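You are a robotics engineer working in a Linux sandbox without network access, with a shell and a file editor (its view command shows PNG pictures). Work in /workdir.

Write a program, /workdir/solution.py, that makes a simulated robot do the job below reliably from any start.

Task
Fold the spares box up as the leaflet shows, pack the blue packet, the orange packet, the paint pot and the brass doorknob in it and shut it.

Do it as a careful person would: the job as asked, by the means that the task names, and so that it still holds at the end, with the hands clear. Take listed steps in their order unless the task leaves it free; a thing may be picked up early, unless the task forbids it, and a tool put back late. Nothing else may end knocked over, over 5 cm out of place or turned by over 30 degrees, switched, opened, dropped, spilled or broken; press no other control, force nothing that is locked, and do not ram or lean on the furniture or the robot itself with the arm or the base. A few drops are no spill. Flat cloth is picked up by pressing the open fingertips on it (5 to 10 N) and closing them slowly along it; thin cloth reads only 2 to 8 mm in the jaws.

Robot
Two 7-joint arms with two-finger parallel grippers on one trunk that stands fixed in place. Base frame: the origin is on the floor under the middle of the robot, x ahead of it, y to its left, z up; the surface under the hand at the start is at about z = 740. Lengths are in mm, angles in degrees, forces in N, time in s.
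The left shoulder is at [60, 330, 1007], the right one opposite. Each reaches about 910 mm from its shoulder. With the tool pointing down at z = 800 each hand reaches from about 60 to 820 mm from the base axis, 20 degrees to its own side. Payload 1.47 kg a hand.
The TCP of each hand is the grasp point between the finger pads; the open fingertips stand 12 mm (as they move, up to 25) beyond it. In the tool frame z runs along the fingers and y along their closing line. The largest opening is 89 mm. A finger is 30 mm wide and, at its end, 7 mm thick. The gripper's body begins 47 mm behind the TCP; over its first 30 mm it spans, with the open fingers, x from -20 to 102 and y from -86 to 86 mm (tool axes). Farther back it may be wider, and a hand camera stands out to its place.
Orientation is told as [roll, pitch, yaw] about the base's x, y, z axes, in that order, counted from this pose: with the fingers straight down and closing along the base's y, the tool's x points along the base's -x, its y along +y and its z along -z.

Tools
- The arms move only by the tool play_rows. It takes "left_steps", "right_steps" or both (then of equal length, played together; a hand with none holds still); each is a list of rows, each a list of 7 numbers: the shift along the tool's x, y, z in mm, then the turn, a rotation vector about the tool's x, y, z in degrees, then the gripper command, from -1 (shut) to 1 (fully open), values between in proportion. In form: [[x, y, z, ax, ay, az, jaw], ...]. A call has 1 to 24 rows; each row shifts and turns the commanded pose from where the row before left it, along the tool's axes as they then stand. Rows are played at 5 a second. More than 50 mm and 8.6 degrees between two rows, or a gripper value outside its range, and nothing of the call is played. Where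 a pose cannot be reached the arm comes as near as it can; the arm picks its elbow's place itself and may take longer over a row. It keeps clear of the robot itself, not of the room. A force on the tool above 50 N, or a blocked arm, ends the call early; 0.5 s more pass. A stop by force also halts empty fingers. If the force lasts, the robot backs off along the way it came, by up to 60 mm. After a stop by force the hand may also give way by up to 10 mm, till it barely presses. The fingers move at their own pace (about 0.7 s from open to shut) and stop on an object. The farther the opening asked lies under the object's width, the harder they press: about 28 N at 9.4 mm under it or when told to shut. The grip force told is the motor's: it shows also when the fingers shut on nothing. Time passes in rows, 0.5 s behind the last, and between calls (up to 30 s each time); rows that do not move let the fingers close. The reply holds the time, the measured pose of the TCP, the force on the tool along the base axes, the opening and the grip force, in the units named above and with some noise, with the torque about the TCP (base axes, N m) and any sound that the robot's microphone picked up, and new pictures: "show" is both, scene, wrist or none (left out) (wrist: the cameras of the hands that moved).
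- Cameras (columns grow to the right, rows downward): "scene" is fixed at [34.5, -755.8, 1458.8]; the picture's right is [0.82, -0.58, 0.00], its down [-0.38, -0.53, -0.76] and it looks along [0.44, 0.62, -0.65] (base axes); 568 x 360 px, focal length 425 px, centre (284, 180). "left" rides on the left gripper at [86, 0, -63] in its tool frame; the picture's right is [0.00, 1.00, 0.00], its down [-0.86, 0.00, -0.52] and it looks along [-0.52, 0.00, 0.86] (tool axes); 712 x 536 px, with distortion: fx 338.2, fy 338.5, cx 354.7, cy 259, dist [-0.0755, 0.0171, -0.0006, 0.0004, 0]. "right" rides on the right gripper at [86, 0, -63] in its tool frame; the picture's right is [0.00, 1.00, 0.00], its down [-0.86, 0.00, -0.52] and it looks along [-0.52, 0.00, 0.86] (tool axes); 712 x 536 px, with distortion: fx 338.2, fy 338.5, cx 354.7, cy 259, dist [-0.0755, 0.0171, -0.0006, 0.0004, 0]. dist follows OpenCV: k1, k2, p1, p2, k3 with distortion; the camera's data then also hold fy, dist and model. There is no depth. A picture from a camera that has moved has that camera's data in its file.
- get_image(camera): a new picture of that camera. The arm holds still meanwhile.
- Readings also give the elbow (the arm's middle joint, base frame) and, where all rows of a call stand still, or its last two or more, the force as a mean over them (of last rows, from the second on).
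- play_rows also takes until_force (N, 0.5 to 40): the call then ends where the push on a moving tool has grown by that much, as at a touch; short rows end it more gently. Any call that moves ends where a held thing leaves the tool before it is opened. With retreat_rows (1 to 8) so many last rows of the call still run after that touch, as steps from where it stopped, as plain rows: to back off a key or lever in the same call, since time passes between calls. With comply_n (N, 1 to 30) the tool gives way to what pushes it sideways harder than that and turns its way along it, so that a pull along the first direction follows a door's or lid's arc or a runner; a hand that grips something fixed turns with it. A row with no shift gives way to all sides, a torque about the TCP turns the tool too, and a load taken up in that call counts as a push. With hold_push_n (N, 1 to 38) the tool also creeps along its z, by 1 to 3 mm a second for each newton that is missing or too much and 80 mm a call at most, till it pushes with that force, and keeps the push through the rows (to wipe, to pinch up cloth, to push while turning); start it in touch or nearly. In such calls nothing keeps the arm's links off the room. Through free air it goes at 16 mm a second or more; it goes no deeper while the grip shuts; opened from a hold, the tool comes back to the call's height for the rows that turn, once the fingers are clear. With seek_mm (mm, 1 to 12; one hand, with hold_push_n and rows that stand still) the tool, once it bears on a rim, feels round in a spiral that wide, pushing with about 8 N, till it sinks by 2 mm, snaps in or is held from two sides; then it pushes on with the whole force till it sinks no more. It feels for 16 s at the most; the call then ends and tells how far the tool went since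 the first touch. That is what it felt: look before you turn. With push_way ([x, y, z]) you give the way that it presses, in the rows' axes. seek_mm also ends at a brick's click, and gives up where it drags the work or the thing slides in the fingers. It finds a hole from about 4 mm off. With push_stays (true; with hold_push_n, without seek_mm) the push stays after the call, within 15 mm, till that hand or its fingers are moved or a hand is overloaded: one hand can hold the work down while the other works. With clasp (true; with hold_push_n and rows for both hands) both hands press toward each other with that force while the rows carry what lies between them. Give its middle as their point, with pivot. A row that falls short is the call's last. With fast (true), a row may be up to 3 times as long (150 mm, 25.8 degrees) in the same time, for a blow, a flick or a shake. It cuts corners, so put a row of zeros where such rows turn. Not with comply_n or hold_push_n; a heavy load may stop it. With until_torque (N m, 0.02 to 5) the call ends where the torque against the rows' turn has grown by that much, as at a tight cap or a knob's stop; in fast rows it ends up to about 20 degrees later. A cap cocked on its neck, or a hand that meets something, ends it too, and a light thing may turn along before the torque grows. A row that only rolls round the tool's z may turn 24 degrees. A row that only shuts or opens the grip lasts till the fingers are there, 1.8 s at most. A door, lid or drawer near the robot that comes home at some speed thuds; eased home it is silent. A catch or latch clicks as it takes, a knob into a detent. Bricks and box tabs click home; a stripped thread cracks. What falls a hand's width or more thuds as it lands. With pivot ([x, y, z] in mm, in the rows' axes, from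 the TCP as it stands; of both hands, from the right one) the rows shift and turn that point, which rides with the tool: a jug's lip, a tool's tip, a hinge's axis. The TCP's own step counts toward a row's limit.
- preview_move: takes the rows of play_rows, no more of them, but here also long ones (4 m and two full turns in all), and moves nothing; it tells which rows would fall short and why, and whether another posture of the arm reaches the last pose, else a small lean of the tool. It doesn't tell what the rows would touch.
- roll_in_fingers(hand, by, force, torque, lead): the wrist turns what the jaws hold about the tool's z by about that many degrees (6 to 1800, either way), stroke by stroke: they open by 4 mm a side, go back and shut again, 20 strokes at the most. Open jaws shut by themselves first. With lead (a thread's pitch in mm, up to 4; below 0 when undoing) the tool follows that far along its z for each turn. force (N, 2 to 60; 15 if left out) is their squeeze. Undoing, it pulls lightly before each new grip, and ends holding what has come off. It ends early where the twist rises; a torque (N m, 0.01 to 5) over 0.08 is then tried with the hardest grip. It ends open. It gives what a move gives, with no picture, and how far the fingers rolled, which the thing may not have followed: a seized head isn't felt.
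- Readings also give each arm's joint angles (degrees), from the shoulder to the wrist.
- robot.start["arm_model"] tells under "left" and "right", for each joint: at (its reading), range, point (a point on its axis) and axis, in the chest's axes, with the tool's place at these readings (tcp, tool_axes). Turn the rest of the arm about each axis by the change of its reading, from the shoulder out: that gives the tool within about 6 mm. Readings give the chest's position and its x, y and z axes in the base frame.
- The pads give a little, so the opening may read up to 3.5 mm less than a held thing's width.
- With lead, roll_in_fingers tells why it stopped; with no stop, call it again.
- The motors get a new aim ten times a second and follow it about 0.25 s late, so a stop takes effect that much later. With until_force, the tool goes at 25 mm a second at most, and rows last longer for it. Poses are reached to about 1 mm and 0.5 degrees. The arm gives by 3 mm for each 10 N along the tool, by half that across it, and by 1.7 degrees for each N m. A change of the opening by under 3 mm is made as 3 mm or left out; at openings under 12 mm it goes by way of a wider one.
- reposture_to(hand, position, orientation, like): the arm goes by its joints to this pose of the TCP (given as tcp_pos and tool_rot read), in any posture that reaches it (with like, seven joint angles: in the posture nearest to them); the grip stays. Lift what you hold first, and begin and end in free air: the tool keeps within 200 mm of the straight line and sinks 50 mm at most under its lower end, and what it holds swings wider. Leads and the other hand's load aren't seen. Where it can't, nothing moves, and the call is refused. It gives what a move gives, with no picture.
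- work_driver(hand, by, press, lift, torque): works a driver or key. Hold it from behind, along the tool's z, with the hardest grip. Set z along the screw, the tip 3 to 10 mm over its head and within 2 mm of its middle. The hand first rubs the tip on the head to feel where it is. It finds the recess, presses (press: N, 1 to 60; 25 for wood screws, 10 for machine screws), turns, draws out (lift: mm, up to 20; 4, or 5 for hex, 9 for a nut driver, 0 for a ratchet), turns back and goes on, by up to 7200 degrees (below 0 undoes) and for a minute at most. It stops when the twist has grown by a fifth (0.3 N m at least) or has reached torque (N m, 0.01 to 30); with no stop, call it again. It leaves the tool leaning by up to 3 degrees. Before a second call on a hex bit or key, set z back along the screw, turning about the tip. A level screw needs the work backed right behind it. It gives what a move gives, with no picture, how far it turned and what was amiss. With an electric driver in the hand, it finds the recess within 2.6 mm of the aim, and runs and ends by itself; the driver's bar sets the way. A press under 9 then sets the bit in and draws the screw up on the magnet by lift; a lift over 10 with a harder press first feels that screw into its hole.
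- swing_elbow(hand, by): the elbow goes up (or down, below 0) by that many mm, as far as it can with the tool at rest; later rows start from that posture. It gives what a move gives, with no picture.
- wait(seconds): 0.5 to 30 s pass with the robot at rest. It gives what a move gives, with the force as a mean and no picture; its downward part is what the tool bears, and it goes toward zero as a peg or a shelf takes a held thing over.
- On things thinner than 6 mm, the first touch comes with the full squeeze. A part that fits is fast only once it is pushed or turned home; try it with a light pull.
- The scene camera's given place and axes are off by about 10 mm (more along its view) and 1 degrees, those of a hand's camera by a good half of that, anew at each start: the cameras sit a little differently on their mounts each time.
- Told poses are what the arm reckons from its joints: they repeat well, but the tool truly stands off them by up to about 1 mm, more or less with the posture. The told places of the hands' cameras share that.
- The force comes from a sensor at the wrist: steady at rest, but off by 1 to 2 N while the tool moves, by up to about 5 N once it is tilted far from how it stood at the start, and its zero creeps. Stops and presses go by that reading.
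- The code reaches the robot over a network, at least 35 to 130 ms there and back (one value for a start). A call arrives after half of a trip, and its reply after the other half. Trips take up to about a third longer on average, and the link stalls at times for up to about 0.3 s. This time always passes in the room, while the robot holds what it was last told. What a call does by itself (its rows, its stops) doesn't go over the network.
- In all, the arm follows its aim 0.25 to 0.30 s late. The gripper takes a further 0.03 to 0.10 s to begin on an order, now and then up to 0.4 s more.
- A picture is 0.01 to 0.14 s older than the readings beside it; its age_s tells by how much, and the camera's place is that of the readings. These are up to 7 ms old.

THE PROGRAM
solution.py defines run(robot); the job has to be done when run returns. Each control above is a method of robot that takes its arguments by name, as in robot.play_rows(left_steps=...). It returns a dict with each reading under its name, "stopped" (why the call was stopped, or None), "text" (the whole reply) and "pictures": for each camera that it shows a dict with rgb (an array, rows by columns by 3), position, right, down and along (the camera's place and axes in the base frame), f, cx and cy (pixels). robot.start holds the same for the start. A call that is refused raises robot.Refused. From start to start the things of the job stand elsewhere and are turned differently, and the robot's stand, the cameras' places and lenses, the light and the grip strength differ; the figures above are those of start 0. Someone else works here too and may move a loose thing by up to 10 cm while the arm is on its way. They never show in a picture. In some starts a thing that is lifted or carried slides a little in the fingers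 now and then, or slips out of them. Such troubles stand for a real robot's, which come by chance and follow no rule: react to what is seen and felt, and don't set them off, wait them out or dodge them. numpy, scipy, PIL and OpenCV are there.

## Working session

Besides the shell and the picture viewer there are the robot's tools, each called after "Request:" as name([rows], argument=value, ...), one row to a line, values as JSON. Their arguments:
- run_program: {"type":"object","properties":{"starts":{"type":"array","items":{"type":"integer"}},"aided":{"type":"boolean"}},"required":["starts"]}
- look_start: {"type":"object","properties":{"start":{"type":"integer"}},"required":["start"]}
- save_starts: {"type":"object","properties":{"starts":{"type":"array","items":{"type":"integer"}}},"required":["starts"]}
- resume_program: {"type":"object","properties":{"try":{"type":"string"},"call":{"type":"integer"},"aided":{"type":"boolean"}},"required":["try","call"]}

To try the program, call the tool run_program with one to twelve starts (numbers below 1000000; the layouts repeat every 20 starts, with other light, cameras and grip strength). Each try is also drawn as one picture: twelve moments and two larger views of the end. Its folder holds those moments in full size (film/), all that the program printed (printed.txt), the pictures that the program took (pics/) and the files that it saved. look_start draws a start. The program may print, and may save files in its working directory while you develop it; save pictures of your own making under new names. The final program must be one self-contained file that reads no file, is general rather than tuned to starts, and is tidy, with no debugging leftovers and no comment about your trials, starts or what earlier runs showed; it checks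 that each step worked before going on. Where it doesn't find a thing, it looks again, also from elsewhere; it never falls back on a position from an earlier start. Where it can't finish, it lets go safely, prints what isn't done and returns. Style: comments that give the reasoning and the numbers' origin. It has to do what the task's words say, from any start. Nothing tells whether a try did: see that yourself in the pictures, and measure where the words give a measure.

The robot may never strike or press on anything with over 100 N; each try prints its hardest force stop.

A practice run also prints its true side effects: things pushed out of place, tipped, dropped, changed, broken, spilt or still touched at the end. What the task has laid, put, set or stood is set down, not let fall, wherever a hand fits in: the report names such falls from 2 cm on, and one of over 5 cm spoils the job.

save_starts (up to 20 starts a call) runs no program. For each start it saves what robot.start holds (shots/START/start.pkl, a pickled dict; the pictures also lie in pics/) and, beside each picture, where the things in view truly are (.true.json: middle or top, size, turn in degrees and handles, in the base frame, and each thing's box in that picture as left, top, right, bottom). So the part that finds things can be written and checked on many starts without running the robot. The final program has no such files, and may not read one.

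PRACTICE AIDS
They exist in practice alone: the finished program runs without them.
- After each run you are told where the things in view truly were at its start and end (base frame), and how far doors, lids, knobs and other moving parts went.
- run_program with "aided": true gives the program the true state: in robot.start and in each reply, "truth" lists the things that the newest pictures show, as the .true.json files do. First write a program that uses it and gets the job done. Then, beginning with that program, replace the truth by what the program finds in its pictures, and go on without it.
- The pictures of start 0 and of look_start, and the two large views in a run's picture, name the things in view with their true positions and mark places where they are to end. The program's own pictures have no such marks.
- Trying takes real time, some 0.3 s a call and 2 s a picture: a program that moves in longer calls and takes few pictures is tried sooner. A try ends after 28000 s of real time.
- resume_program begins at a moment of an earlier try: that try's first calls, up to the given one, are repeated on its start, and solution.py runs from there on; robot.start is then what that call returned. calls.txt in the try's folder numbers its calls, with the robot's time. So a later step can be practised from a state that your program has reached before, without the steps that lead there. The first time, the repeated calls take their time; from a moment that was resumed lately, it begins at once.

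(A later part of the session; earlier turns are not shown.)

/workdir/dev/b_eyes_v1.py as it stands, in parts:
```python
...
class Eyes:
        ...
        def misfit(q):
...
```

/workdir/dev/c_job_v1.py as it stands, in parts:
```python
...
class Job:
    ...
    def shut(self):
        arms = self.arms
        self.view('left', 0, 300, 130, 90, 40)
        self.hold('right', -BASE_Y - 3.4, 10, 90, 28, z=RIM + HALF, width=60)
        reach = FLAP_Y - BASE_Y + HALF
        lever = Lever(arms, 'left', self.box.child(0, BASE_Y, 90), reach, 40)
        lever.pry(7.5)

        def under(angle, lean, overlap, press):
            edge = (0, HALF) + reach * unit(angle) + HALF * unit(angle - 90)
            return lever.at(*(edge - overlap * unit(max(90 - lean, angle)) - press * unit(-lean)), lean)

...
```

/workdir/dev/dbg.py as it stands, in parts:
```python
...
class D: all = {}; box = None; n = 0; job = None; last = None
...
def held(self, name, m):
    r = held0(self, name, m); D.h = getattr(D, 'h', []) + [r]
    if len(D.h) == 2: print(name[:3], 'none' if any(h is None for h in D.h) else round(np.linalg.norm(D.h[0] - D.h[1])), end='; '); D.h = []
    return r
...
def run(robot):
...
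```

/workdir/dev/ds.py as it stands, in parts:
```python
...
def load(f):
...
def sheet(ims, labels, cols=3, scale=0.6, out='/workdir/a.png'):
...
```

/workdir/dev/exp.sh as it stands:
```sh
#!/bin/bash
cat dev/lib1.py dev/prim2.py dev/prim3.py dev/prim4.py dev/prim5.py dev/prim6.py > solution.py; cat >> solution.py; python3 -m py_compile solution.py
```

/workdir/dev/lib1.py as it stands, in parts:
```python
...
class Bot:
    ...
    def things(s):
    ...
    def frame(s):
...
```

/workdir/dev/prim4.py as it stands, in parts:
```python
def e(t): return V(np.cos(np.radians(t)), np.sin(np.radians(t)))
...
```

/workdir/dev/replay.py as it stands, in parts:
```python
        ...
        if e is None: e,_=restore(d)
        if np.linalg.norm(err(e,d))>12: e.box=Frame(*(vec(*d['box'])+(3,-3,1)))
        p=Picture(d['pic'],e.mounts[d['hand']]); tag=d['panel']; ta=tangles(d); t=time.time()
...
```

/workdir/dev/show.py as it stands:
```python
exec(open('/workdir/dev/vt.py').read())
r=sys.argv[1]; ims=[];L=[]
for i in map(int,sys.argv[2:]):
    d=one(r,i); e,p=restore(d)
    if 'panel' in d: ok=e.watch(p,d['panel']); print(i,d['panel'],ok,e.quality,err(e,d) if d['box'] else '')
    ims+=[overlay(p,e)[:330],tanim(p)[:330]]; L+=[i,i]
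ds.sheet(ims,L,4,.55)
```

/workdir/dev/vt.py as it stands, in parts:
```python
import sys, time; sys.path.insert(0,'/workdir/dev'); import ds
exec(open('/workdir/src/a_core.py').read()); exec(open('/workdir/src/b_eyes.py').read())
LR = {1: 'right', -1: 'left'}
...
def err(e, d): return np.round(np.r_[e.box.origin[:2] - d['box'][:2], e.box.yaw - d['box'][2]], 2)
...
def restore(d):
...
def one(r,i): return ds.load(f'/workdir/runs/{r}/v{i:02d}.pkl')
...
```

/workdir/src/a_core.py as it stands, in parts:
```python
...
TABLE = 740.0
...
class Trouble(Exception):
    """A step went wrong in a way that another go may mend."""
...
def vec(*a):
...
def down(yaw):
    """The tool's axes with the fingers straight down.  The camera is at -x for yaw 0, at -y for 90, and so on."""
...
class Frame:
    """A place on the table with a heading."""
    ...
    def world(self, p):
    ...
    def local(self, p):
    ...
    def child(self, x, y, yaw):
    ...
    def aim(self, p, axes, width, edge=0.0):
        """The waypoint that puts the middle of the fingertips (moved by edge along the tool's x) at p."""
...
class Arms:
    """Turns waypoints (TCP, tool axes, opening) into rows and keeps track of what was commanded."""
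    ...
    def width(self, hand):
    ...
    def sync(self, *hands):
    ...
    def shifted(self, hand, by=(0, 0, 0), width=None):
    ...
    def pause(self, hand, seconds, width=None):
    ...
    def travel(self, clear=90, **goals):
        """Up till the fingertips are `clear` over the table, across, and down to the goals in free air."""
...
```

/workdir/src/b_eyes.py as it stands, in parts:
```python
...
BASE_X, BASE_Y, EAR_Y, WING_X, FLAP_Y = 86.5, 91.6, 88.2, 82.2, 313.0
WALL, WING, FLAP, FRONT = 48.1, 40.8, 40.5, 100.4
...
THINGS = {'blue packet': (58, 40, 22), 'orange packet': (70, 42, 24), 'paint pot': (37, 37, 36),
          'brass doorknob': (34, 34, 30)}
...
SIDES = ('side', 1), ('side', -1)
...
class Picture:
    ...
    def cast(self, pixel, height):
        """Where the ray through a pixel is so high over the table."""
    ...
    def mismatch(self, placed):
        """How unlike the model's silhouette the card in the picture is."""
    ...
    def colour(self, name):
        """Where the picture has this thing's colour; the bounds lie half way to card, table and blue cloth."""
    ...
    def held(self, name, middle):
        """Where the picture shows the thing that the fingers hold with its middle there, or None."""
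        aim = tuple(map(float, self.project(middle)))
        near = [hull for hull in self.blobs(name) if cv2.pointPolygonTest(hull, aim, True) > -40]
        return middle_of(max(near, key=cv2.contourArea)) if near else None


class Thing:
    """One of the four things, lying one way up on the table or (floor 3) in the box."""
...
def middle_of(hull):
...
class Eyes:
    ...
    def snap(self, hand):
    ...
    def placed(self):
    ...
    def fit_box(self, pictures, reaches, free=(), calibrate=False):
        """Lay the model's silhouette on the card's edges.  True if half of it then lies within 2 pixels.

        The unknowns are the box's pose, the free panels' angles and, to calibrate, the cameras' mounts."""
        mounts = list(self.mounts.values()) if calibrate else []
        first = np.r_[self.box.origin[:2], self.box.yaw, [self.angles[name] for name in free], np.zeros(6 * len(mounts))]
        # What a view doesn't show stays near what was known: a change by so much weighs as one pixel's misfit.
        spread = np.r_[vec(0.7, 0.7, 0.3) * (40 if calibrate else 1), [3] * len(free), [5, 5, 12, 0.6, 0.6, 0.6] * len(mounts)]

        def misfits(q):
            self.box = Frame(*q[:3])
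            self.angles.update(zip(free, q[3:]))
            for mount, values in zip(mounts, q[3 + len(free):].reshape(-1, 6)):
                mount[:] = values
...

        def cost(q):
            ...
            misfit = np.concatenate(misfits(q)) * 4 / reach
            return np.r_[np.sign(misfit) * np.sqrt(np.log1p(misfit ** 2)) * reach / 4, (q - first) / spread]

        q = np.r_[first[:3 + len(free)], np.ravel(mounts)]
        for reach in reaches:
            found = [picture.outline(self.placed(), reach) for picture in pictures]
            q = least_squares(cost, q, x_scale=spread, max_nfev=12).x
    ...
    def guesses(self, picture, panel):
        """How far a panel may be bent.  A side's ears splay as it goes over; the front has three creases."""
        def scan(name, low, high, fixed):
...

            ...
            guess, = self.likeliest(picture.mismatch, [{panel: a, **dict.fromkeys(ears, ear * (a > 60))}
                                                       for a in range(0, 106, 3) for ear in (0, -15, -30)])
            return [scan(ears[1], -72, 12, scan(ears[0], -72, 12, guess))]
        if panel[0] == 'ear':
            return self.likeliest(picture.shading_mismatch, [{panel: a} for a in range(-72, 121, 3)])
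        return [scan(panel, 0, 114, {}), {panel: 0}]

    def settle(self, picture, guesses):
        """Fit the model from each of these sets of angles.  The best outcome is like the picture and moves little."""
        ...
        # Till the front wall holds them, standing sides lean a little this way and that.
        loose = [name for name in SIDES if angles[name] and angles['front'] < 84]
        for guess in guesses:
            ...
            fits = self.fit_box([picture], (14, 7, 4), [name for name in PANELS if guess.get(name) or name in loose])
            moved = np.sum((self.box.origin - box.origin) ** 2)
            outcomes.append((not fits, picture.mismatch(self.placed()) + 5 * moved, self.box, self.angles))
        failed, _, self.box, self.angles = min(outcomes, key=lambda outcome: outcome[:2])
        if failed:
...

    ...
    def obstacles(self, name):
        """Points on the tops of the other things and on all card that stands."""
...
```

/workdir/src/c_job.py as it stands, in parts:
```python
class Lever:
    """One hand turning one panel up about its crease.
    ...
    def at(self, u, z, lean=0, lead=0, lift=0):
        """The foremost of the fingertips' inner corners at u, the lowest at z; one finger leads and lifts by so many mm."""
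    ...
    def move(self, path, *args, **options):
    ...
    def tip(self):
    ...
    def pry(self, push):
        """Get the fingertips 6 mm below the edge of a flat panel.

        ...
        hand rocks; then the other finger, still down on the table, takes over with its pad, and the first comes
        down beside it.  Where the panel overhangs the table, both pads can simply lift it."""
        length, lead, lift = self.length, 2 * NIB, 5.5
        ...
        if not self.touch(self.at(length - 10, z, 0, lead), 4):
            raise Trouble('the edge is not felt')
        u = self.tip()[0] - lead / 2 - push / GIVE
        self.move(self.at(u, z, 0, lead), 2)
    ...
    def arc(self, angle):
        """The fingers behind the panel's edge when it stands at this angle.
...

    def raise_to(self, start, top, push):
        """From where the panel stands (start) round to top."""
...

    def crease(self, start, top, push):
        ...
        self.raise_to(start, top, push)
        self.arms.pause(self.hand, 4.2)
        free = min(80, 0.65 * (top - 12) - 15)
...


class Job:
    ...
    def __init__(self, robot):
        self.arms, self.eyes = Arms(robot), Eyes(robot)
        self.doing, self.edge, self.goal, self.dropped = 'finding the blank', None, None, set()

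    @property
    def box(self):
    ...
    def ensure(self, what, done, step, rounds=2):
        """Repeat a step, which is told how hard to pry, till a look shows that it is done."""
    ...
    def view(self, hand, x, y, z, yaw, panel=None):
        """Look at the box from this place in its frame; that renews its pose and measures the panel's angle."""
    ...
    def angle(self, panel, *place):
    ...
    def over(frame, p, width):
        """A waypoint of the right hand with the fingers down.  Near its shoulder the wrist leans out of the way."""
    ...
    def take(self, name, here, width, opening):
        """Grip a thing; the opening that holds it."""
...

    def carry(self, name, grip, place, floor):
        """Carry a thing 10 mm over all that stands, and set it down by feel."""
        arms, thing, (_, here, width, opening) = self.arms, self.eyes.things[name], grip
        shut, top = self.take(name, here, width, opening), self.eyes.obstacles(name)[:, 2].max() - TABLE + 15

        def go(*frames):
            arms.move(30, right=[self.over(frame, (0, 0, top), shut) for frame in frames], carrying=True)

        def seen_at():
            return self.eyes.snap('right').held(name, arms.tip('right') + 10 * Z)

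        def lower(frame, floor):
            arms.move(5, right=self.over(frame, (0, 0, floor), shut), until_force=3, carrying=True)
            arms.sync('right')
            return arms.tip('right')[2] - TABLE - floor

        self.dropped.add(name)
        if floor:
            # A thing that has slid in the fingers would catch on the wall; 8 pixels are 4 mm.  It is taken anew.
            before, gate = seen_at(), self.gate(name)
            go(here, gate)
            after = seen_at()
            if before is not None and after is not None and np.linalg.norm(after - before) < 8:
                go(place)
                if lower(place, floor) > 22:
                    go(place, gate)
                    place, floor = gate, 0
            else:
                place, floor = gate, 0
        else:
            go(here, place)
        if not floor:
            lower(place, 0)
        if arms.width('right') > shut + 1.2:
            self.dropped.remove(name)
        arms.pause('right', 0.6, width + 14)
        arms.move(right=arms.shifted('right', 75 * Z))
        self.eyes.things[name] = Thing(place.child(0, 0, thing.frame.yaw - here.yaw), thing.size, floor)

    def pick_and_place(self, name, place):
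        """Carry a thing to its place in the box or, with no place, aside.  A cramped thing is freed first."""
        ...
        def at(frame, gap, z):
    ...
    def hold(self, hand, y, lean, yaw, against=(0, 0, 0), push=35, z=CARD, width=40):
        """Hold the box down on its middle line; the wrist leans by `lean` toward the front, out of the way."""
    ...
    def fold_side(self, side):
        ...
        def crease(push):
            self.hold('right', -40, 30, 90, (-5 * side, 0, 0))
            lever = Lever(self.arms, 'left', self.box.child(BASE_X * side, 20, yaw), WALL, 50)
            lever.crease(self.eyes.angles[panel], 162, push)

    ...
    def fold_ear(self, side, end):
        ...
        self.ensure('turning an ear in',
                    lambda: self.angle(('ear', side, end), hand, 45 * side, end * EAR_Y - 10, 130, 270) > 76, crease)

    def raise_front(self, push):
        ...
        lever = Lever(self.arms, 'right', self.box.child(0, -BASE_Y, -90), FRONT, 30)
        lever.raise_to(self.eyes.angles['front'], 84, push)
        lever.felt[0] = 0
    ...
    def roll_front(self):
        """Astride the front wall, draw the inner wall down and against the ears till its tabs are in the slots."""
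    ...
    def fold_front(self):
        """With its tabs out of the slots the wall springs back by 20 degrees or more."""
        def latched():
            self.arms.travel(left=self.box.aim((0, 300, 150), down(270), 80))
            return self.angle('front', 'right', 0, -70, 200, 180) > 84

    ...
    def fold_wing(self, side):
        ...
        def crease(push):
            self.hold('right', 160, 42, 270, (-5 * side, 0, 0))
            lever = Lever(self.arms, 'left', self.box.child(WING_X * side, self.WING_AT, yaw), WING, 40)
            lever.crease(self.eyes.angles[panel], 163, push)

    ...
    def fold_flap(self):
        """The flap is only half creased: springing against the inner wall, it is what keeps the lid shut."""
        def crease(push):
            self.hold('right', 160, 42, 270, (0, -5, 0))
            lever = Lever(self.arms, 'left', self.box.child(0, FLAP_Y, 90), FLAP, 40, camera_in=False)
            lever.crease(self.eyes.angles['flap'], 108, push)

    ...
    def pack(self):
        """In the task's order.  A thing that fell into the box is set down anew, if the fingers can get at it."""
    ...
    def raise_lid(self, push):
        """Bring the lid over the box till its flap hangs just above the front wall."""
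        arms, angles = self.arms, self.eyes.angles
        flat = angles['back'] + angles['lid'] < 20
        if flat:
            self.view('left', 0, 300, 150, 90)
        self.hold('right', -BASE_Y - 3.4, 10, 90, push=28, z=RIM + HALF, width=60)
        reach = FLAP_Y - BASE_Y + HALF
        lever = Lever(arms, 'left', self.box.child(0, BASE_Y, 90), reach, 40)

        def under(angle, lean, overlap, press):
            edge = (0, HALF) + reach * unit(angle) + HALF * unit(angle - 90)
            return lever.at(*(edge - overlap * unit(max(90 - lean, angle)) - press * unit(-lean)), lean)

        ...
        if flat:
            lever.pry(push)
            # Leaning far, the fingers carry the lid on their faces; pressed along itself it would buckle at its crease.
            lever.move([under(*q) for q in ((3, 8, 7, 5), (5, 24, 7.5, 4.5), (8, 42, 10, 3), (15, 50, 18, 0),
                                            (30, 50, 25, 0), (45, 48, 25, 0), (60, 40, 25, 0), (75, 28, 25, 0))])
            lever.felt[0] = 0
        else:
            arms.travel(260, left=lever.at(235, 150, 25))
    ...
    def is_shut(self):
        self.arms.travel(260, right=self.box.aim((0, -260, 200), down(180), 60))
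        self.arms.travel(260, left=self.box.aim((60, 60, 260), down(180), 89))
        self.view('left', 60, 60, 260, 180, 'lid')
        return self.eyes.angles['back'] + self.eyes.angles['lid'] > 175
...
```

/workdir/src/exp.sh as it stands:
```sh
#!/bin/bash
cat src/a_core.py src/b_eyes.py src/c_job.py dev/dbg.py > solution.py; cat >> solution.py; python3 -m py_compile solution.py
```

View /workdir/a.png

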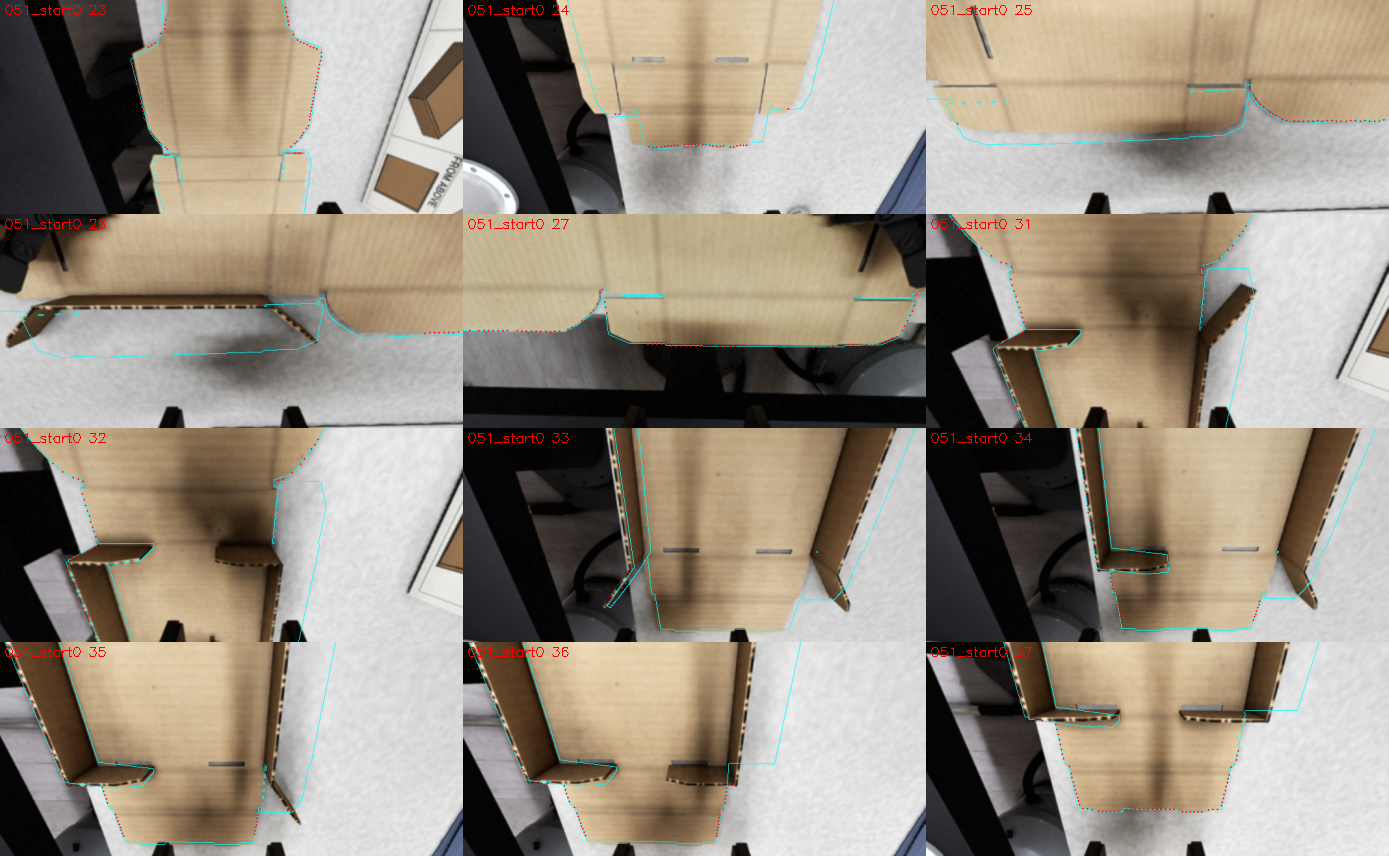

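```bash
cd /workdir && python3 - <<'EOF'
def rep(a,b):
    global s
    assert s.count(a)>=1,a
    s=s.replace(a,b)
s=open('src/b_eyes.py').read()
rep('''        first = np.r_[self.box.origin[:2], self.box.yaw, [self.angles[name] for name in free], np.zeros(6 * len(mounts))]
        # What a view doesn't show stays near what was known: a change by so much weighs as one pixel's misfit.
        spread = np.r_[vec(0.7, 0.7, 0.3) * (40 if calibrate else 1), [3] * len(free), [5, 5, 12, 0.6, 0.6, 0.6] * len(mounts)]

        def misfits(q):
            self.box = Frame(*q[:3])
''','''        x, y, _ = self.box.local(pictures[0].cast(pictures[0].centre, 0))
        # What a view doesn't show stays as it was known: a change by so much weighs as one pixel's misfit.
        spread = np.r_[vec(1, 1, 0.5) * (30 if calibrate else 1), [3] * len(free), [5, 5, 12, 0.6, 0.6, 0.6] * len(mounts)]

        def misfits(q):
            self.box = Frame(*q[:3]).child(-x, -y, 0)
''')
rep('''(q - first) / spread]

        q = np.r_[first[:3 + len(free)], np.ravel(mounts)]
        for reach in reaches:
''','''(q - known) / spread]

        q = np.r_[self.box.world((x, y, 0))[:2], self.box.yaw, [self.angles[name] for name in free], np.ravel(mounts)]
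        for reach in reaches:
            known = q * (np.arange(len(q)) < 3 + len(free))
''')
rep('''            moved = np.sum((self.box.origin - box.origin) ** 2)
''','''            fits = fits and all(abs(self.angles[name] - angle) < 20 for name, angle in guess.items())
            moved = np.sum((self.box.origin - box.origin) ** 2)
''')
rep("for a in range(0, 106, 3) for ear in (0, -15, -30)])","for a in (0, *range(24, 106, 3)) for ear in (0, -15, -30)])")
rep("return [scan(ears[1], -72, 12, scan(ears[0], -72, 12, guess))]","return [scan(ears[1], -72, 12, scan(ears[0], -72, 12, guess)), dict.fromkeys([panel, *ears], 0)]")
rep("return [scan(panel, 0, 114, {}), {panel: 0}]","return [scan(panel, 24, 114, {}), {panel: 0}]")
open('src/b_eyes.py','w').write(s)
s=open('src/c_job.py').read()
rep('''            raise Trouble('the edge is not felt')
''','''            return
''')
rep('''Where the panel overhangs the table, both pads can simply lift it."""''','''Where the panel overhangs the table, both pads can simply lift it; where no edge is
        felt, it is off the table already."""''')
a=s.index('    def raise_to(self'); b=s.index("        self.arms.pause(self.hand, 4.2)")
s=s[:a]+'''    def raise_to(self, top, push):
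        self.pry(push)
        self.move([self.arc(a) for a in (*np.arange(12, 66, 6), *np.arange(68, top - 3, 9.4), top)])

    def crease(self, top, push):
        """Bend to top and hold: after 4 s a crease keeps 0.65 of its bend beyond 12 degrees."""
        self.raise_to(top, push)
'''+s[b:]
rep('''            lever = Lever(self.arms, 'left', self.box.child(BASE_X * side, 20, yaw), WALL, 50)
            lever.crease(self.eyes.angles[panel], 162, push)''','''            Lever(self.arms, 'left', self.box.child(BASE_X * side, 20, yaw), WALL, 50).crease(162, push)''')
rep('''            lever = Lever(self.arms, 'left', self.box.child(WING_X * side, self.WING_AT, yaw), WING, 40)
            lever.crease(self.eyes.angles[panel], 163, push)''','''            Lever(self.arms, 'left', self.box.child(WING_X * side, self.WING_AT, yaw), WING, 40).crease(163, push)''')
rep('''            lever = Lever(self.arms, 'left', self.box.child(0, FLAP_Y, 90), FLAP, 40, camera_in=False)
            lever.crease(self.eyes.angles['flap'], 108, push)''','''            Lever(self.arms, 'left', self.box.child(0, FLAP_Y, 90), FLAP, 40, camera_in=False).crease(108, push)''')
rep("lever.raise_to(self.eyes.angles['front'], 84, push)","lever.raise_to(84, push)")
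rep('''        arms, angles = self.arms, self.eyes.angles
        flat = angles['back'] + angles['lid'] < 20
        if flat:
            self.view('left', 0, 300, 150, 90)
''','''        arms = self.arms
        arms.travel(left=self.box.aim((0, 340, 260), down(90), 40))
''')
rep('''        if flat:
            lever.pry(push)
            # Leaning far, the fingers carry the lid on their faces; pressed along itself it would buckle at its crease.
            lever.move([under(*q) for q in ((3, 8, 7, 5), (5, 24, 7.5, 4.5), (8, 42, 10, 3), (15, 50, 18, 0),
                                            (30, 50, 25, 0), (45, 48, 25, 0), (60, 40, 25, 0), (75, 28, 25, 0))])
            lever.felt[0] = 0
        else:
            arms.travel(260, left=lever.at(235, 150, 25))
''','''        lever.pry(push)
        # Leaning far, the fingers carry the lid on their faces; pressed along itself it would buckle at its crease.
        lever.move([under(*q) for q in ((3, 8, 7, 5), (5, 24, 7.5, 4.5), (8, 42, 10, 3), (15, 50, 18, 0),
                                        (30, 50, 25, 0), (45, 48, 25, 0), (60, 40, 25, 0), (75, 28, 25, 0))])
        lever.felt[0] = 0
''')
rep('''        self.arms.travel(260, right=self.box.aim((0, -260, 200), down(180), 60))
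        self.arms.travel(260, left=self.box.aim((60, 60, 260), down(180), 89))
''','''        self.arms.travel(200, right=self.box.aim((0, -280, 200), down(180), 60))
        self.arms.travel(260, left=self.box.aim((60, 60, 260), down(180), 80))
''')
open('src/c_job.py','w').write(s)
s=open('dev/replay.py').read()
rep("if np.linalg.norm(err(e,d))>12: e.box=Frame(*(vec(*d['box'])+(3,-3,1)))","if np.linalg.norm(err(e,d))>12 or abs(err(e,d)[2])>2: e.box=Frame(*(vec(*d['box'])+(4,-3,1.5)))")
open('dev/replay.py','w').write(s)
EOF
python3 dev/replay.py 051_start0 051_start0 | head -1; src/exp.sh </dev/null
```

```text
051_start0 23l -2.9,1.0,0.3 | 34r 0.9,2.3,0.1 ea 82/90 | 36r 0.2,2.5,0.5 ea 81/90 | 43l -1.2,-0.7,0.8 wi 113/98 | 45l -2.4,3.6,0.3 fl 72/66 | 79l -1.8,3.1,0.1 | 85l -1.8,3.0,0.2 | 96l -2.4,5.3,0.4 | 99l!! -2.8,-0.5,0.5 | 102l!! -2.4,-0.9,0.4 | 104l!! -3.1,-0.4,0.4
```

Request:
run_program(starts=[0], aided=true)

```text
start 0: the program ran to its end; ended at 1010 s after 542 calls; force stops 0; side effects: none; picture: runs/052_start0/film.png
truly, at the start (base frame, mm): spares box middle [424.0, -71.0, 741.0], turned 11.0 degrees; blue packet middle [622.0, -232.0, 751.0], turned 94.0 degrees; spares box inside top [424.0, -70.0, 743.0], turned 11.0 degrees; orange packet middle [368.0, -450.0, 752.0], turned 44.0 degrees; paint pot middle [613.0, -321.0, 758.0], turned -11.0 degrees; brass doorknob middle [423.0, -282.0, 755.0], turned -98.0 degrees; spares box right back ear middle [510.0, 63.0, 741.0], turned to 0.0 degrees (shut 90.0, open 0.0); spares box right side middle [532.0, -49.0, 741.0], turned to 0.0 degrees (shut 90.0, open 0.0); spares box back wall middle [401.0, 42.0, 741.0], turned to -0.0 degrees (shut 90.0, open 0.0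); spares box right lid wing middle [478.0, 174.0, 741.0], turned to 0.0 degrees (shut 90.0, open 0.0); spares box leaflet middle [735.0, 200.0, 873.0], turned -88.0 degrees; spares box lid middle [379.0, 151.0, 741.0], turned to 0.0 degrees (shut 90.0, open 0.0); spares box right front ear middle [555.0, -165.0, 741.0], turned to -0.0 degrees (shut 90.0, open 0.0); spares box front wall middle [447.0, -185.0, 741.0], turned to -0.0 degrees (shut 90.0, open 0.0); spares box left back ear middle [293.0, 20.0, 741.0], turned to 0.0 degrees (shut 90.0, open 0.0); spares box left side middle [315.0, -93.0, 741.0], turned to 0.0 degrees (shut 90.0, open 0.0)
truly, at the end (base frame, mm): spares box middle [400.0, -50.0, 741.0], turned 0.0 degrees; blue packet middle [365.0, -15.0, 754.0], turned 90.0 degrees; spares box inside top [400.0, -49.0, 743.0], turned 0.0 degrees; orange packet middle [435.0, -15.0, 755.0], turned 90.0 degrees; paint pot middle [401.0, -216.0, 758.0], turned 80.0 degrees; brass doorknob middle [466.0, -392.0, 755.0], turned -98.0 degrees; spares box wall top middle [401.0, -139.0, 790.0], turned to 90.5 degrees (shut 90.0, open 0.0); spares box inner wall middle [401.0, -135.0, 766.0], turned to 88.7 degrees (shut 90.0, open 0.0); spares box front wall middle [401.0, -142.0, 766.0], turned to 89.4 degrees (shut 90.0, open 0.0); spares box left side middle [314.0, -51.0, 766.0], turned to 91.2 degrees (shut 90.0, open 0.0); spares box right side middle [487.0, -50.0, 766.0], turned to 90.4 degrees (shut 90.0, open 0.0); spares box right front ear middle [458.0, -139.0, 765.0], turned to 89.6 degrees (shut 90.0, open 0.0); spares box left back ear middle [341.0, 38.0, 765.0], turned to 88.8 degrees (shut 90.0, open 0.0); spares box right back ear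 middle [459.0, 38.0, 765.0], turned to 90.0 degrees (shut 90.0, open 0.0); spares box back wall middle [400.0, 65.0, 742.0], turned to 0.0 degrees (shut 90.0, open 0.0); spares box lid flap middle [398.0, 270.0, 759.0], turned to 65.4 degrees (shut 90.0, open 0.0)
truly, parts that move: spares box right back ear turns from 90 (shut) to 0 (open) degrees: 0 at the start, -70.5 to 157.1 on the way, 90 at the end; spares box right side turns from 90 (shut) to 0 (open) degrees: 0 at the start, 0 to 158.4 on the way, 90.4 at the end; spares box back wall turns from 90 (shut) to 0 (open) degrees: -0 at the start, -0.1 to -0 on the way, 0 at the end; spares box right lid wing turns from 90 (shut) to 0 (open) degrees: 0 at the start, 0 to 168.4 on the way, 98.1 at the end; spares box lid turns from 90 (shut) to 0 (open) degrees: 0 at the start, 0 to 0.1 on the way, -0 at the end; spares box right front ear turns from 90 (shut) to 0 (open) degrees: -0 at the start, -70.5 to 158 on the way, 89.6 at the end; spares box front wall turns from 90 (shut) to 0 (open) degrees: -0 at the start, -0 to 90.7 on the way, 89.4 at the end; spares box left back ear turns from 90 (shut) to 0 (open) degrees: 0 at the start, -73.9 to 155.9 on the way, 88.8 at the end
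cal 0.84 q 0.68 [ 0.4 -0.4] 0.3 n 12; edge 290.0 n 19; at [400. -51.] 0.4; 26 [-2,1] s91/90; 28 s92/92; 30 e91/90; 32 e90/90; 34 [1,3] e81/93; 36 [0,2] e81/91; 38 f50/52 t53/56 i13/7; clickclick 39 [2,3] f86/89 t87/90 i90/89; 41 [-2,0] w98/98; 43 w100/98; 45 [-1,-2] f63/65; blu 26; blu 0; ora 2; pai 10; AGAIN packing; pai 10; AGAIN packing; pai 11; AGAIN packing; packing: the grip is empty
AGAIN packing; pai 9; AGAIN packing; pai 8; AGAIN packing; pai 9; AGAIN packing; pai 8; AGAIN packing; pai 11; AGAIN packing; pai 10; AGAIN packing; pai 10; AGAIN packing; pai 11; AGAIN packing; pai 9; AGAIN packing; pai 10; AGAIN packing; pai 9; AGAIN packing; pai 8; AGAIN packing; pai 12; AGAIN packing; pai 12; 
FAILED packing the paint pot, brass doorknob GiveUp('it does not come right') ['work:1246', 'pack:1172', 'ensure:1297', 'ensure:770'] [ 351.8  380.5 1012.4] [399.3 -60.7 975.6]
```

```bash
cd /workdir && cat > dev/held.py <<'EOF'
exec(open('/workdir/dev/vt.py').read())
r=sys.argv[1]; ims=[];L=[]
for i,d in enumerate(ds.run(r)):
    pos,ax,w=d['poses']['right']
    if d['hand']!='right' or not 20<w<45 or 'pack' not in d['tag']: continue
    n=min(THINGS,key=lambda n:np.linalg.norm(d['truth'][n]['centre']-pos))
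    e,p=restore(d); im=np.clip(p.rgb-8,0,255).astype('u1').copy()
    im[cv2.Canny(p.colour(n).astype('u1')*255,20,40)>0]=(255,0,0)
    rel=(d['truth'][n]['centre']-pos)@ax
    ims.append(im[215:475,240:470]); L.append(f'{i} {w:.0f} {rel.round()}')
ds.sheet(ims[:12],L[:12],6,1)
EOF
python3 dev/held.py 052_start0
```

```text
(no output)
```

View /workdir/a.png

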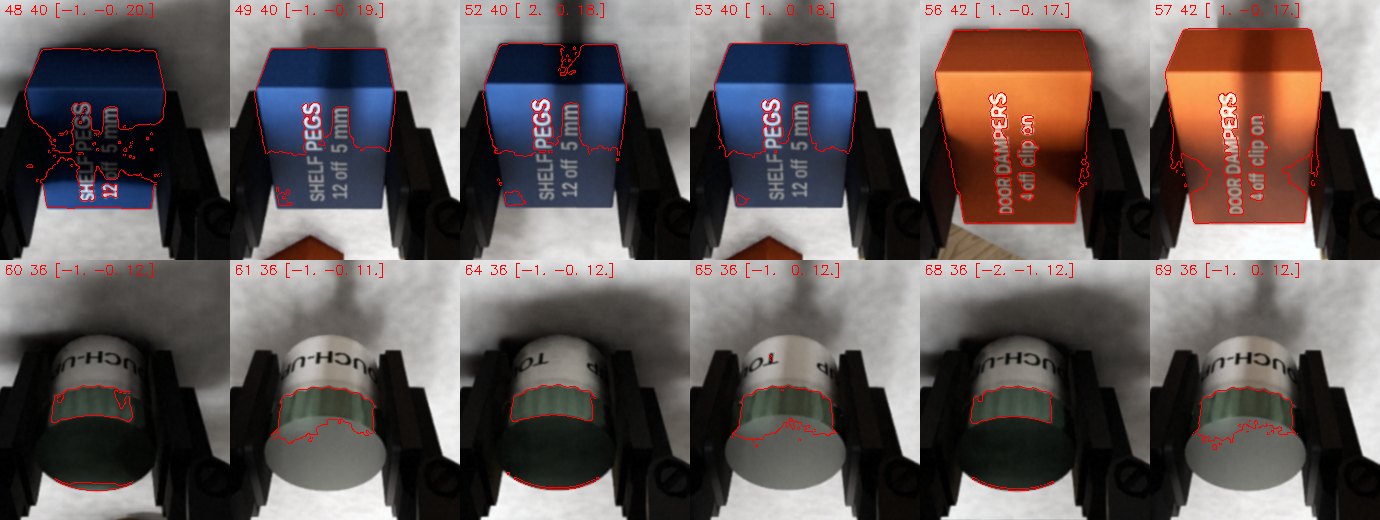

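```bash
cd /workdir && python3 dev/show.py 052_start0 34 37 38 39 43 45 && python3 - <<'EOF'
exec(open('/workdir/dev/vt.py').read())
d=one('052_start0',39); e,p=restore(d); b,a=e.box,e.angles
print(err(e,d))
for g in e.guesses(p,'front'):
    e.box,e.angles=b,dict(a); ok=e.settle(p,[g]); print(g,ok,err(e,d),[round(e.angles[n]) for n in ('front','top','inner',*SIDES)],round(p.mismatch(e.placed())),e.quality)
EOF
```

```text
34 ('ear', -1, -1) True [(86, 92)] [0.84 2.9  0.37]
37 front True [(147, 212)] [0.87 0.62 0.33]
38 front True [(152, 223)] [0.63 1.24 0.31]
39 front True [(190, 219)] [1.28 2.44 0.39]
43 ('wing', -1) True [(72, 108)] [0.22 0.14 0.15]
45 flap True [(61, 100)] [-0.05 -1.86  0.15]
[-0.01  1.21  0.42]
{'front': 80, 'top': 70, 'inner': 30} True [1.3  2.44 0.38] [86, 61, 25, 90, 92] 843 [(216, 244)]
{'front': 80, 'top': 70, 'inner': 50} True [1.28 2.45 0.38] [86, 62, 50, 90, 92] 854 [(209, 237)]
{'front': 80, 'top': 70, 'inner': 70} True [1.28 2.44 0.38] [86, 62, 70, 90, 92] 851 [(209, 237)]
{'front': 0, 'top': 0, 'inner': 0} True [1.32 0.56 0.33] [0, 0, 0, 90, 92] 6834 [(143, 238)]
{'front': 89.5, 'top': 89.5, 'inner': 90} True [1.28 2.44 0.38] [86, 87, 90, 90, 92] 827 [(190, 219)]
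```

View /workdir/a.png

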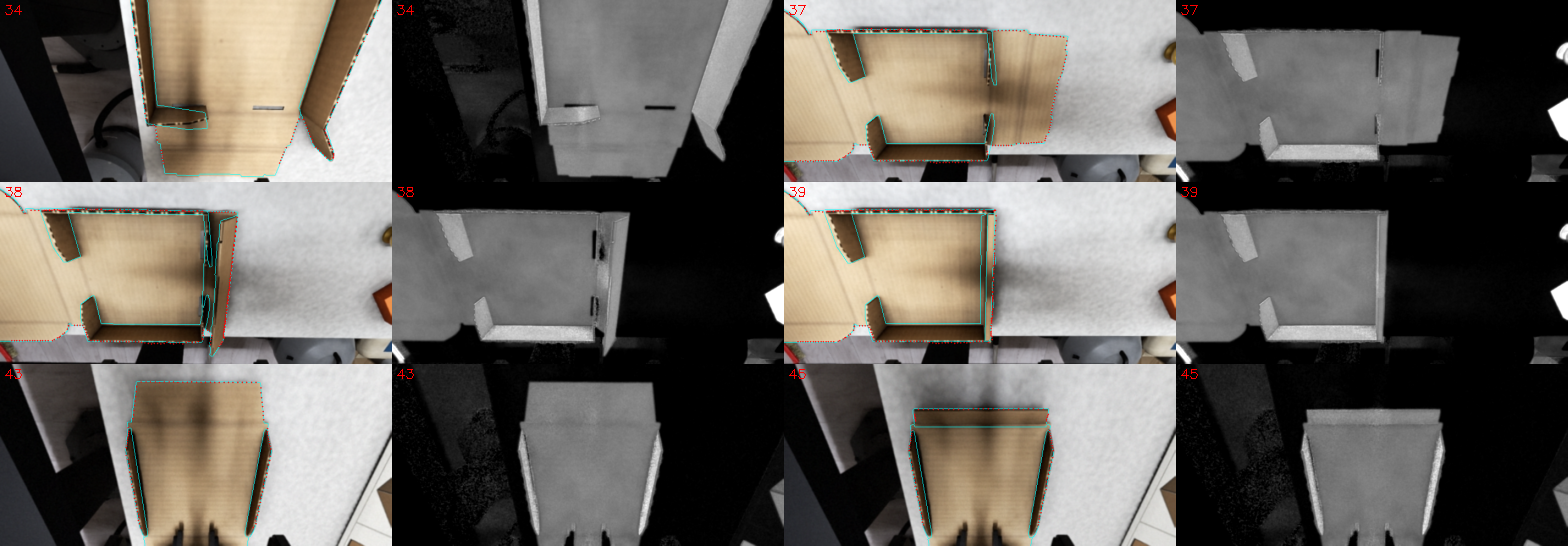

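```bash
cd /workdir && cat dev/calls.py; cat > dev/state.py <<'EOF'
# prints the state after view i of a run as a literal, and the call to resume at
import sys,re; sys.path.insert(0,'/workdir/dev'); import pickle, numpy as np
r,i=sys.argv[1],int(sys.argv[2])
st=pickle.load(open(f'/workdir/runs/{r}/v{i+1:02d}.pkl','rb'))['state']; st.pop('bare')
np.set_printoptions(legacy='1.25'); st['mounts']={h:m.round(3).tolist() for h,m in st['mounts'].items()}
print('ST =',repr(st))
calls=[l.split()[0] for l in open(f'/workdir/runs/{r}/calls.txt') if 'get_image' in l]
print('resume at call',calls[i],file=sys.stderr)
EOF
python3 - <<'EOF'
def rep(a,b):
    global s
    assert s.count(a)>=1,a
    s=s.replace(a,b)
s=open('/workdir/src/b_eyes.py').read()
rep('''        """Where the picture shows the thing that the fingers hold with its middle there, or None."""''','''        """The row where the held thing begins, or NaN.  The rest of it is too much in the hand's shadow to go by."""''')
rep("return middle_of(max(near, key=cv2.contourArea)) if near else None","return min((hull[:, 0, 1].min() for hull in near), default=np.nan)")
open('/workdir/src/b_eyes.py','w').write(s)
s=open('/workdir/src/c_job.py').read()
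a=s.index('    def carry(self'); b=s.index('    def pick_and_place(self')
s=s[:a]+'''    def carry(self, name, grip, place, floor):
        """Carry a thing 10 mm over all that stands, and set it down by feel."""
        arms, thing, (_, here, width, opening) = self.arms, self.eyes.things[name], grip
        shut, top = self.take(name, here, width, opening), self.eyes.obstacles(name)[:, 2].max() - TABLE + 15

        def go(*frames):
            arms.move(30, right=[self.over(frame, (0, 0, top), shut) for frame in frames], carrying=True)

        def seen_at():
            return self.eyes.snap('right').held(name, arms.tip('right') + 10 * Z)

        def lower():
            arms.move(5, right=self.over(place, (0, 0, floor), shut), until_force=3, carrying=True)
            arms.sync('right')
            return arms.tip('right')[2] - TABLE - floor

        self.dropped.add(name)
        gate = self.gate(name) if floor else place
        before = seen_at()
        go(here, gate)
        # A thing that has slid in the fingers would catch on the wall (8 pixels are 4 mm).  It is set down in front
        # of the box and taken anew; one that does so every time is carried higher.
        if floor and not abs(seen_at() - before) < 8:
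            self.slides[name] += 1
            if self.slides[name] > 2:
                top += 25
                go(gate)
            else:
                place, floor = gate, 0
        go(place)
        if lower() > 21 and floor:
            # It has met the wall or another thing.
            go(place, gate)
            place, floor = gate, 0
            lower()
        if arms.width('right') > shut + 1.2:
            self.dropped.remove(name)
        arms.pause('right', 0.6, width + 14)
        arms.move(right=arms.shifted('right', 75 * Z))
        self.eyes.things[name] = Thing(place.child(0, 0, thing.frame.yaw - here.yaw), thing.size, floor)

'''+s[b:]
rep("        before = seen_at()\n","        before = floor and seen_at()\n")
rep("        self.doing, self.edge, self.goal, self.dropped = 'finding the blank', None, None, set()\n","        self.doing, self.edge, self.goal = 'finding the blank', None, None\n        self.dropped, self.slides = set(), dict.fromkeys(THINGS, 0)\n")
rep("hand, 45 * side, end * EAR_Y - 10, 130, 270)","hand, 45 * side, end * 95 - 15, 150, 270)")
open('/workdir/src/c_job.py','w').write(s)
s=open('/workdir/dev/dbg.py').read()
rep("'none' if any(h is None for h in D.h) else round(np.linalg.norm(D.h[0] - D.h[1]))","D.h[1] - D.h[0]")
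open('/workdir/dev/dbg.py','w').write(s)
EOF
(python3 dev/state.py 052_start0 38; cat <<'EOF'
def body(job):
    restore(job, ST); self = job
    def look(): 
        self.arms.travel(left=self.box.aim((0, 300, 150), down(270), 80)); self.angle('front', 'right', 0, -70, 200, 180); self.view('right', 0, -10, 220, 270)
    self.hold('left', 0, -30, 270)
    box, arms = self.box, self.arms
    def at(y, z, width): return box.aim((0, y - BASE_Y - width / 2, z), down(180), width)
    arms.travel(125, right=at(-36, 125, 44))
    arms.move(15, right=[at(y, z, 44) for y, z in ((-50, 110), (-45, 80), (0, 78), (20, 70), (33, 54))])
    arms.move(rows=2, right=[at(y, z, y + 3) for y, z in ((38, 39), (38, 28), (35, 19), (30, 13), (27, 10))])
    arms.move(rows=5, right=[at(y, z, y + 2) for y, z in ((23, 14), (19, 18), (15, 21))])
    arms.move(rows=3, right=at(40, 22, 70)); arms.move(right=at(40, 90, 70))
    look()
    m0 = Arms.move
    def mv(s, *a, **k):
        try: return m0(s, *a, **k)
        finally:
            for l in re.findall(r'.*click.*', s.reply['text']): print(l[:200], [k for k in s.reply if 'sound' in k])
    Arms.move = mv
    self.roll_front(); look()
EOF
) | src/exp.sh
```

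```text
import sys; sys.path.insert(0,'/workdir/dev'); import ds
r=sys.argv[1]; c=[l.split()[0] for l in open(f'/workdir/runs/{r}/calls.txt') if 'get_image' in l]
print('; '.join(f"{n}:{d['hand'][0]} {d['tag']}" for n,d in zip(c,ds.run(r))))resume at call 192
```

Request:
resume_program(try="052_start0", call=192, aided=true)

```text
start 0: the program ran to its end; ended at 396 s after 18 calls; force stops 0; side effects: none; picture: runs/053_start0/film.png
truly, at the start (base frame, mm): spares box middle [424.0, -71.0, 741.0], turned 11.0 degrees; blue packet middle [622.0, -232.0, 751.0], turned 94.0 degrees; spares box inside top [424.0, -70.0, 743.0], turned 11.0 degrees; orange packet middle [368.0, -450.0, 752.0], turned 44.0 degrees; paint pot middle [613.0, -321.0, 758.0], turned -11.0 degrees; brass doorknob middle [423.0, -282.0, 755.0], turned -98.0 degrees; spares box right back ear middle [510.0, 63.0, 741.0], turned to 0.0 degrees (shut 90.0, open 0.0); spares box right side middle [532.0, -49.0, 741.0], turned to 0.0 degrees (shut 90.0, open 0.0); spares box back wall middle [401.0, 42.0, 741.0], turned to -0.0 degrees (shut 90.0, open 0.0); spares box right lid wing middle [478.0, 174.0, 741.0], turned to 0.0 degrees (shut 90.0, open 0.0); spares box leaflet middle [735.0, 200.0, 873.0], turned -88.0 degrees; spares box lid middle [379.0, 151.0, 741.0], turned to 0.0 degrees (shut 90.0, open 0.0); spares box right front ear middle [555.0, -165.0, 741.0], turned to -0.0 degrees (shut 90.0, open 0.0); spares box front wall middle [447.0, -185.0, 741.0], turned to -0.0 degrees (shut 90.0, open 0.0); spares box left back ear middle [293.0, 20.0, 741.0], turned to 0.0 degrees (shut 90.0, open 0.0); spares box left side middle [315.0, -93.0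, 741.0], turned to 0.0 degrees (shut 90.0, open 0.0)
truly, at the end (base frame, mm): spares box middle [400.0, -49.0, 742.0], turned 0.0 degrees; blue packet middle [540.0, -467.0, 751.0], turned 0.0 degrees; spares box inside top [400.0, -47.0, 743.0], turned 0.0 degrees; orange packet middle [368.0, -450.0, 752.0], turned 44.0 degrees; paint pot middle [584.0, -378.0, 758.0], turned -11.0 degrees; brass doorknob middle [466.0, -392.0, 755.0], turned -98.0 degrees; spares box right back ear middle [460.0, 39.0, 765.0], turned to 90.0 degrees (shut 90.0, open 0.0); spares box left back ear middle [341.0, 40.0, 765.0], turned to 88.8 degrees (shut 90.0, open 0.0); spares box back wall middle [400.0, 67.0, 742.0], turned to -0.0 degrees (shut 90.0, open 0.0); spares box right side middle [487.0, -49.0, 766.0], turned to 90.5 degrees (shut 90.0, open 0.0); spares box left side middle [314.0, -49.0, 766.0], turned to 91.3 degrees (shut 90.0, open 0.0); spares box inner wall middle [400.0, -149.0, 800.0], turned to 32.4 degrees (shut 90.0, open 0.0); spares box right front ear middle [457.0, -137.0, 765.0], turned to 89.2 degrees (shut 90.0, open 0.0); spares box left front ear middle [344.0, -137.0, 765.0], turned to 89.6 degrees (shut 90.0, open 0.0); spares box front wall middle [400.0, -155.0, 761.0], turned to 52.1 degrees (shut 90.0, open 0.0); spares box wall top middle [400.0, -169.0, 783.0], turned to 57.4 degrees (shut 90.0, open 0.0)
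truly, parts that move: spares box right back ear turns from 90 (shut) to 0 (open) degrees: 0 at the start, -70.5 to 157.1 on the way, 90 at the end; spares box right side turns from 90 (shut) to 0 (open) degrees: 0 at the start, 0 to 158.4 on the way, 90.5 at the end; spares box back wall turns from 90 (shut) to 0 (open) degrees: -0 at the start, -0 to -0 on the way, -0 at the end; spares box right lid wing turns from 90 (shut) to 0 (open) degrees: 0 at the start, 0 to 0 on the way, 0 at the end; spares box lid turns from 90 (shut) to 0 (open) degrees: 0 at the start, 0 to 0 on the way, 0 at the end; spares box right front ear turns from 90 (shut) to 0 (open) degrees: -0 at the start, -70.5 to 158 on the way, 89.2 at the end; spares box front wall turns from 90 (shut) to 0 (open) degrees: -0 at the start, -0 to 90.7 on the way, 52.1 at the end; spares box left back ear turns from 90 (shut) to 0 (open) degrees: 0 at the start, -73.9 to 155.9 on the way, 88.8 at the end
0 f51/52 t51/57 i36/32; 
FAILED finding the blank Trouble('left hand out of reach, approached as far as the arm can: row 8 (row 8: the arm would meet the other arm; short by 42.0 mm and 4.0 degrees)') ['roll_front:1095', 'hold:1044', 'hold:193', 'travel:185', 'mv:1353', 'move:1327', 'move:164'] [400.8   5.  858.4] [402.2 -58.8 974.7]
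```

```bash
cd /workdir && sed -i "s/return self.angle('front', 'right', 0, -70, 200, 180) > 84/return self.angle('front', 'right', 0, -70, 200, 180) > 76/; s/With its tabs out of the slots the wall springs back by 20 degrees or more./With its tabs out of the slots the wall springs back to about 52 degrees./" src/c_job.py && sed -i "s/angles\['front'\] < 84\]/angles['front'] < 76]/" src/b_eyes.py && (python3 dev/state.py 052_start0 38; cat <<'EOF'
def body(job):
    restore(job, ST); self = job
    self.hold('left', 0, -30, 270)
    box, arms = self.box, self.arms
    def at(y, z, width): return box.aim((0, y - BASE_Y - width / 2, z), down(180), width)
    arms.travel(125, right=at(-36, 125, 44))
    arms.move(15, right=[at(y, z, 44) for y, z in ((-50, 110), (-45, 80), (0, 78), (20, 70), (33, 54))])
    arms.move(rows=2, right=[at(y, z, y + 3) for y, z in ((38, 39), (38, 28), (35, 19), (30, 13), (27, 10))])
    arms.move(rows=5, right=[at(y, z, y + 2) for y, z in ((23, 14), (19, 18), (15, 21), (11, 24))])
    arms.move(rows=3, right=at(40, 22, 70)); arms.move(right=at(40, 90, 70))
    self.fold_front()
    for side in (1, -1): self.fold_wing(side)
    self.fold_flap(); self.pack(); self.ensure('shutting the lid', self.is_shut, self.shut_lid)
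EOF
) | src/exp.sh
```

```text
resume at call 192
```

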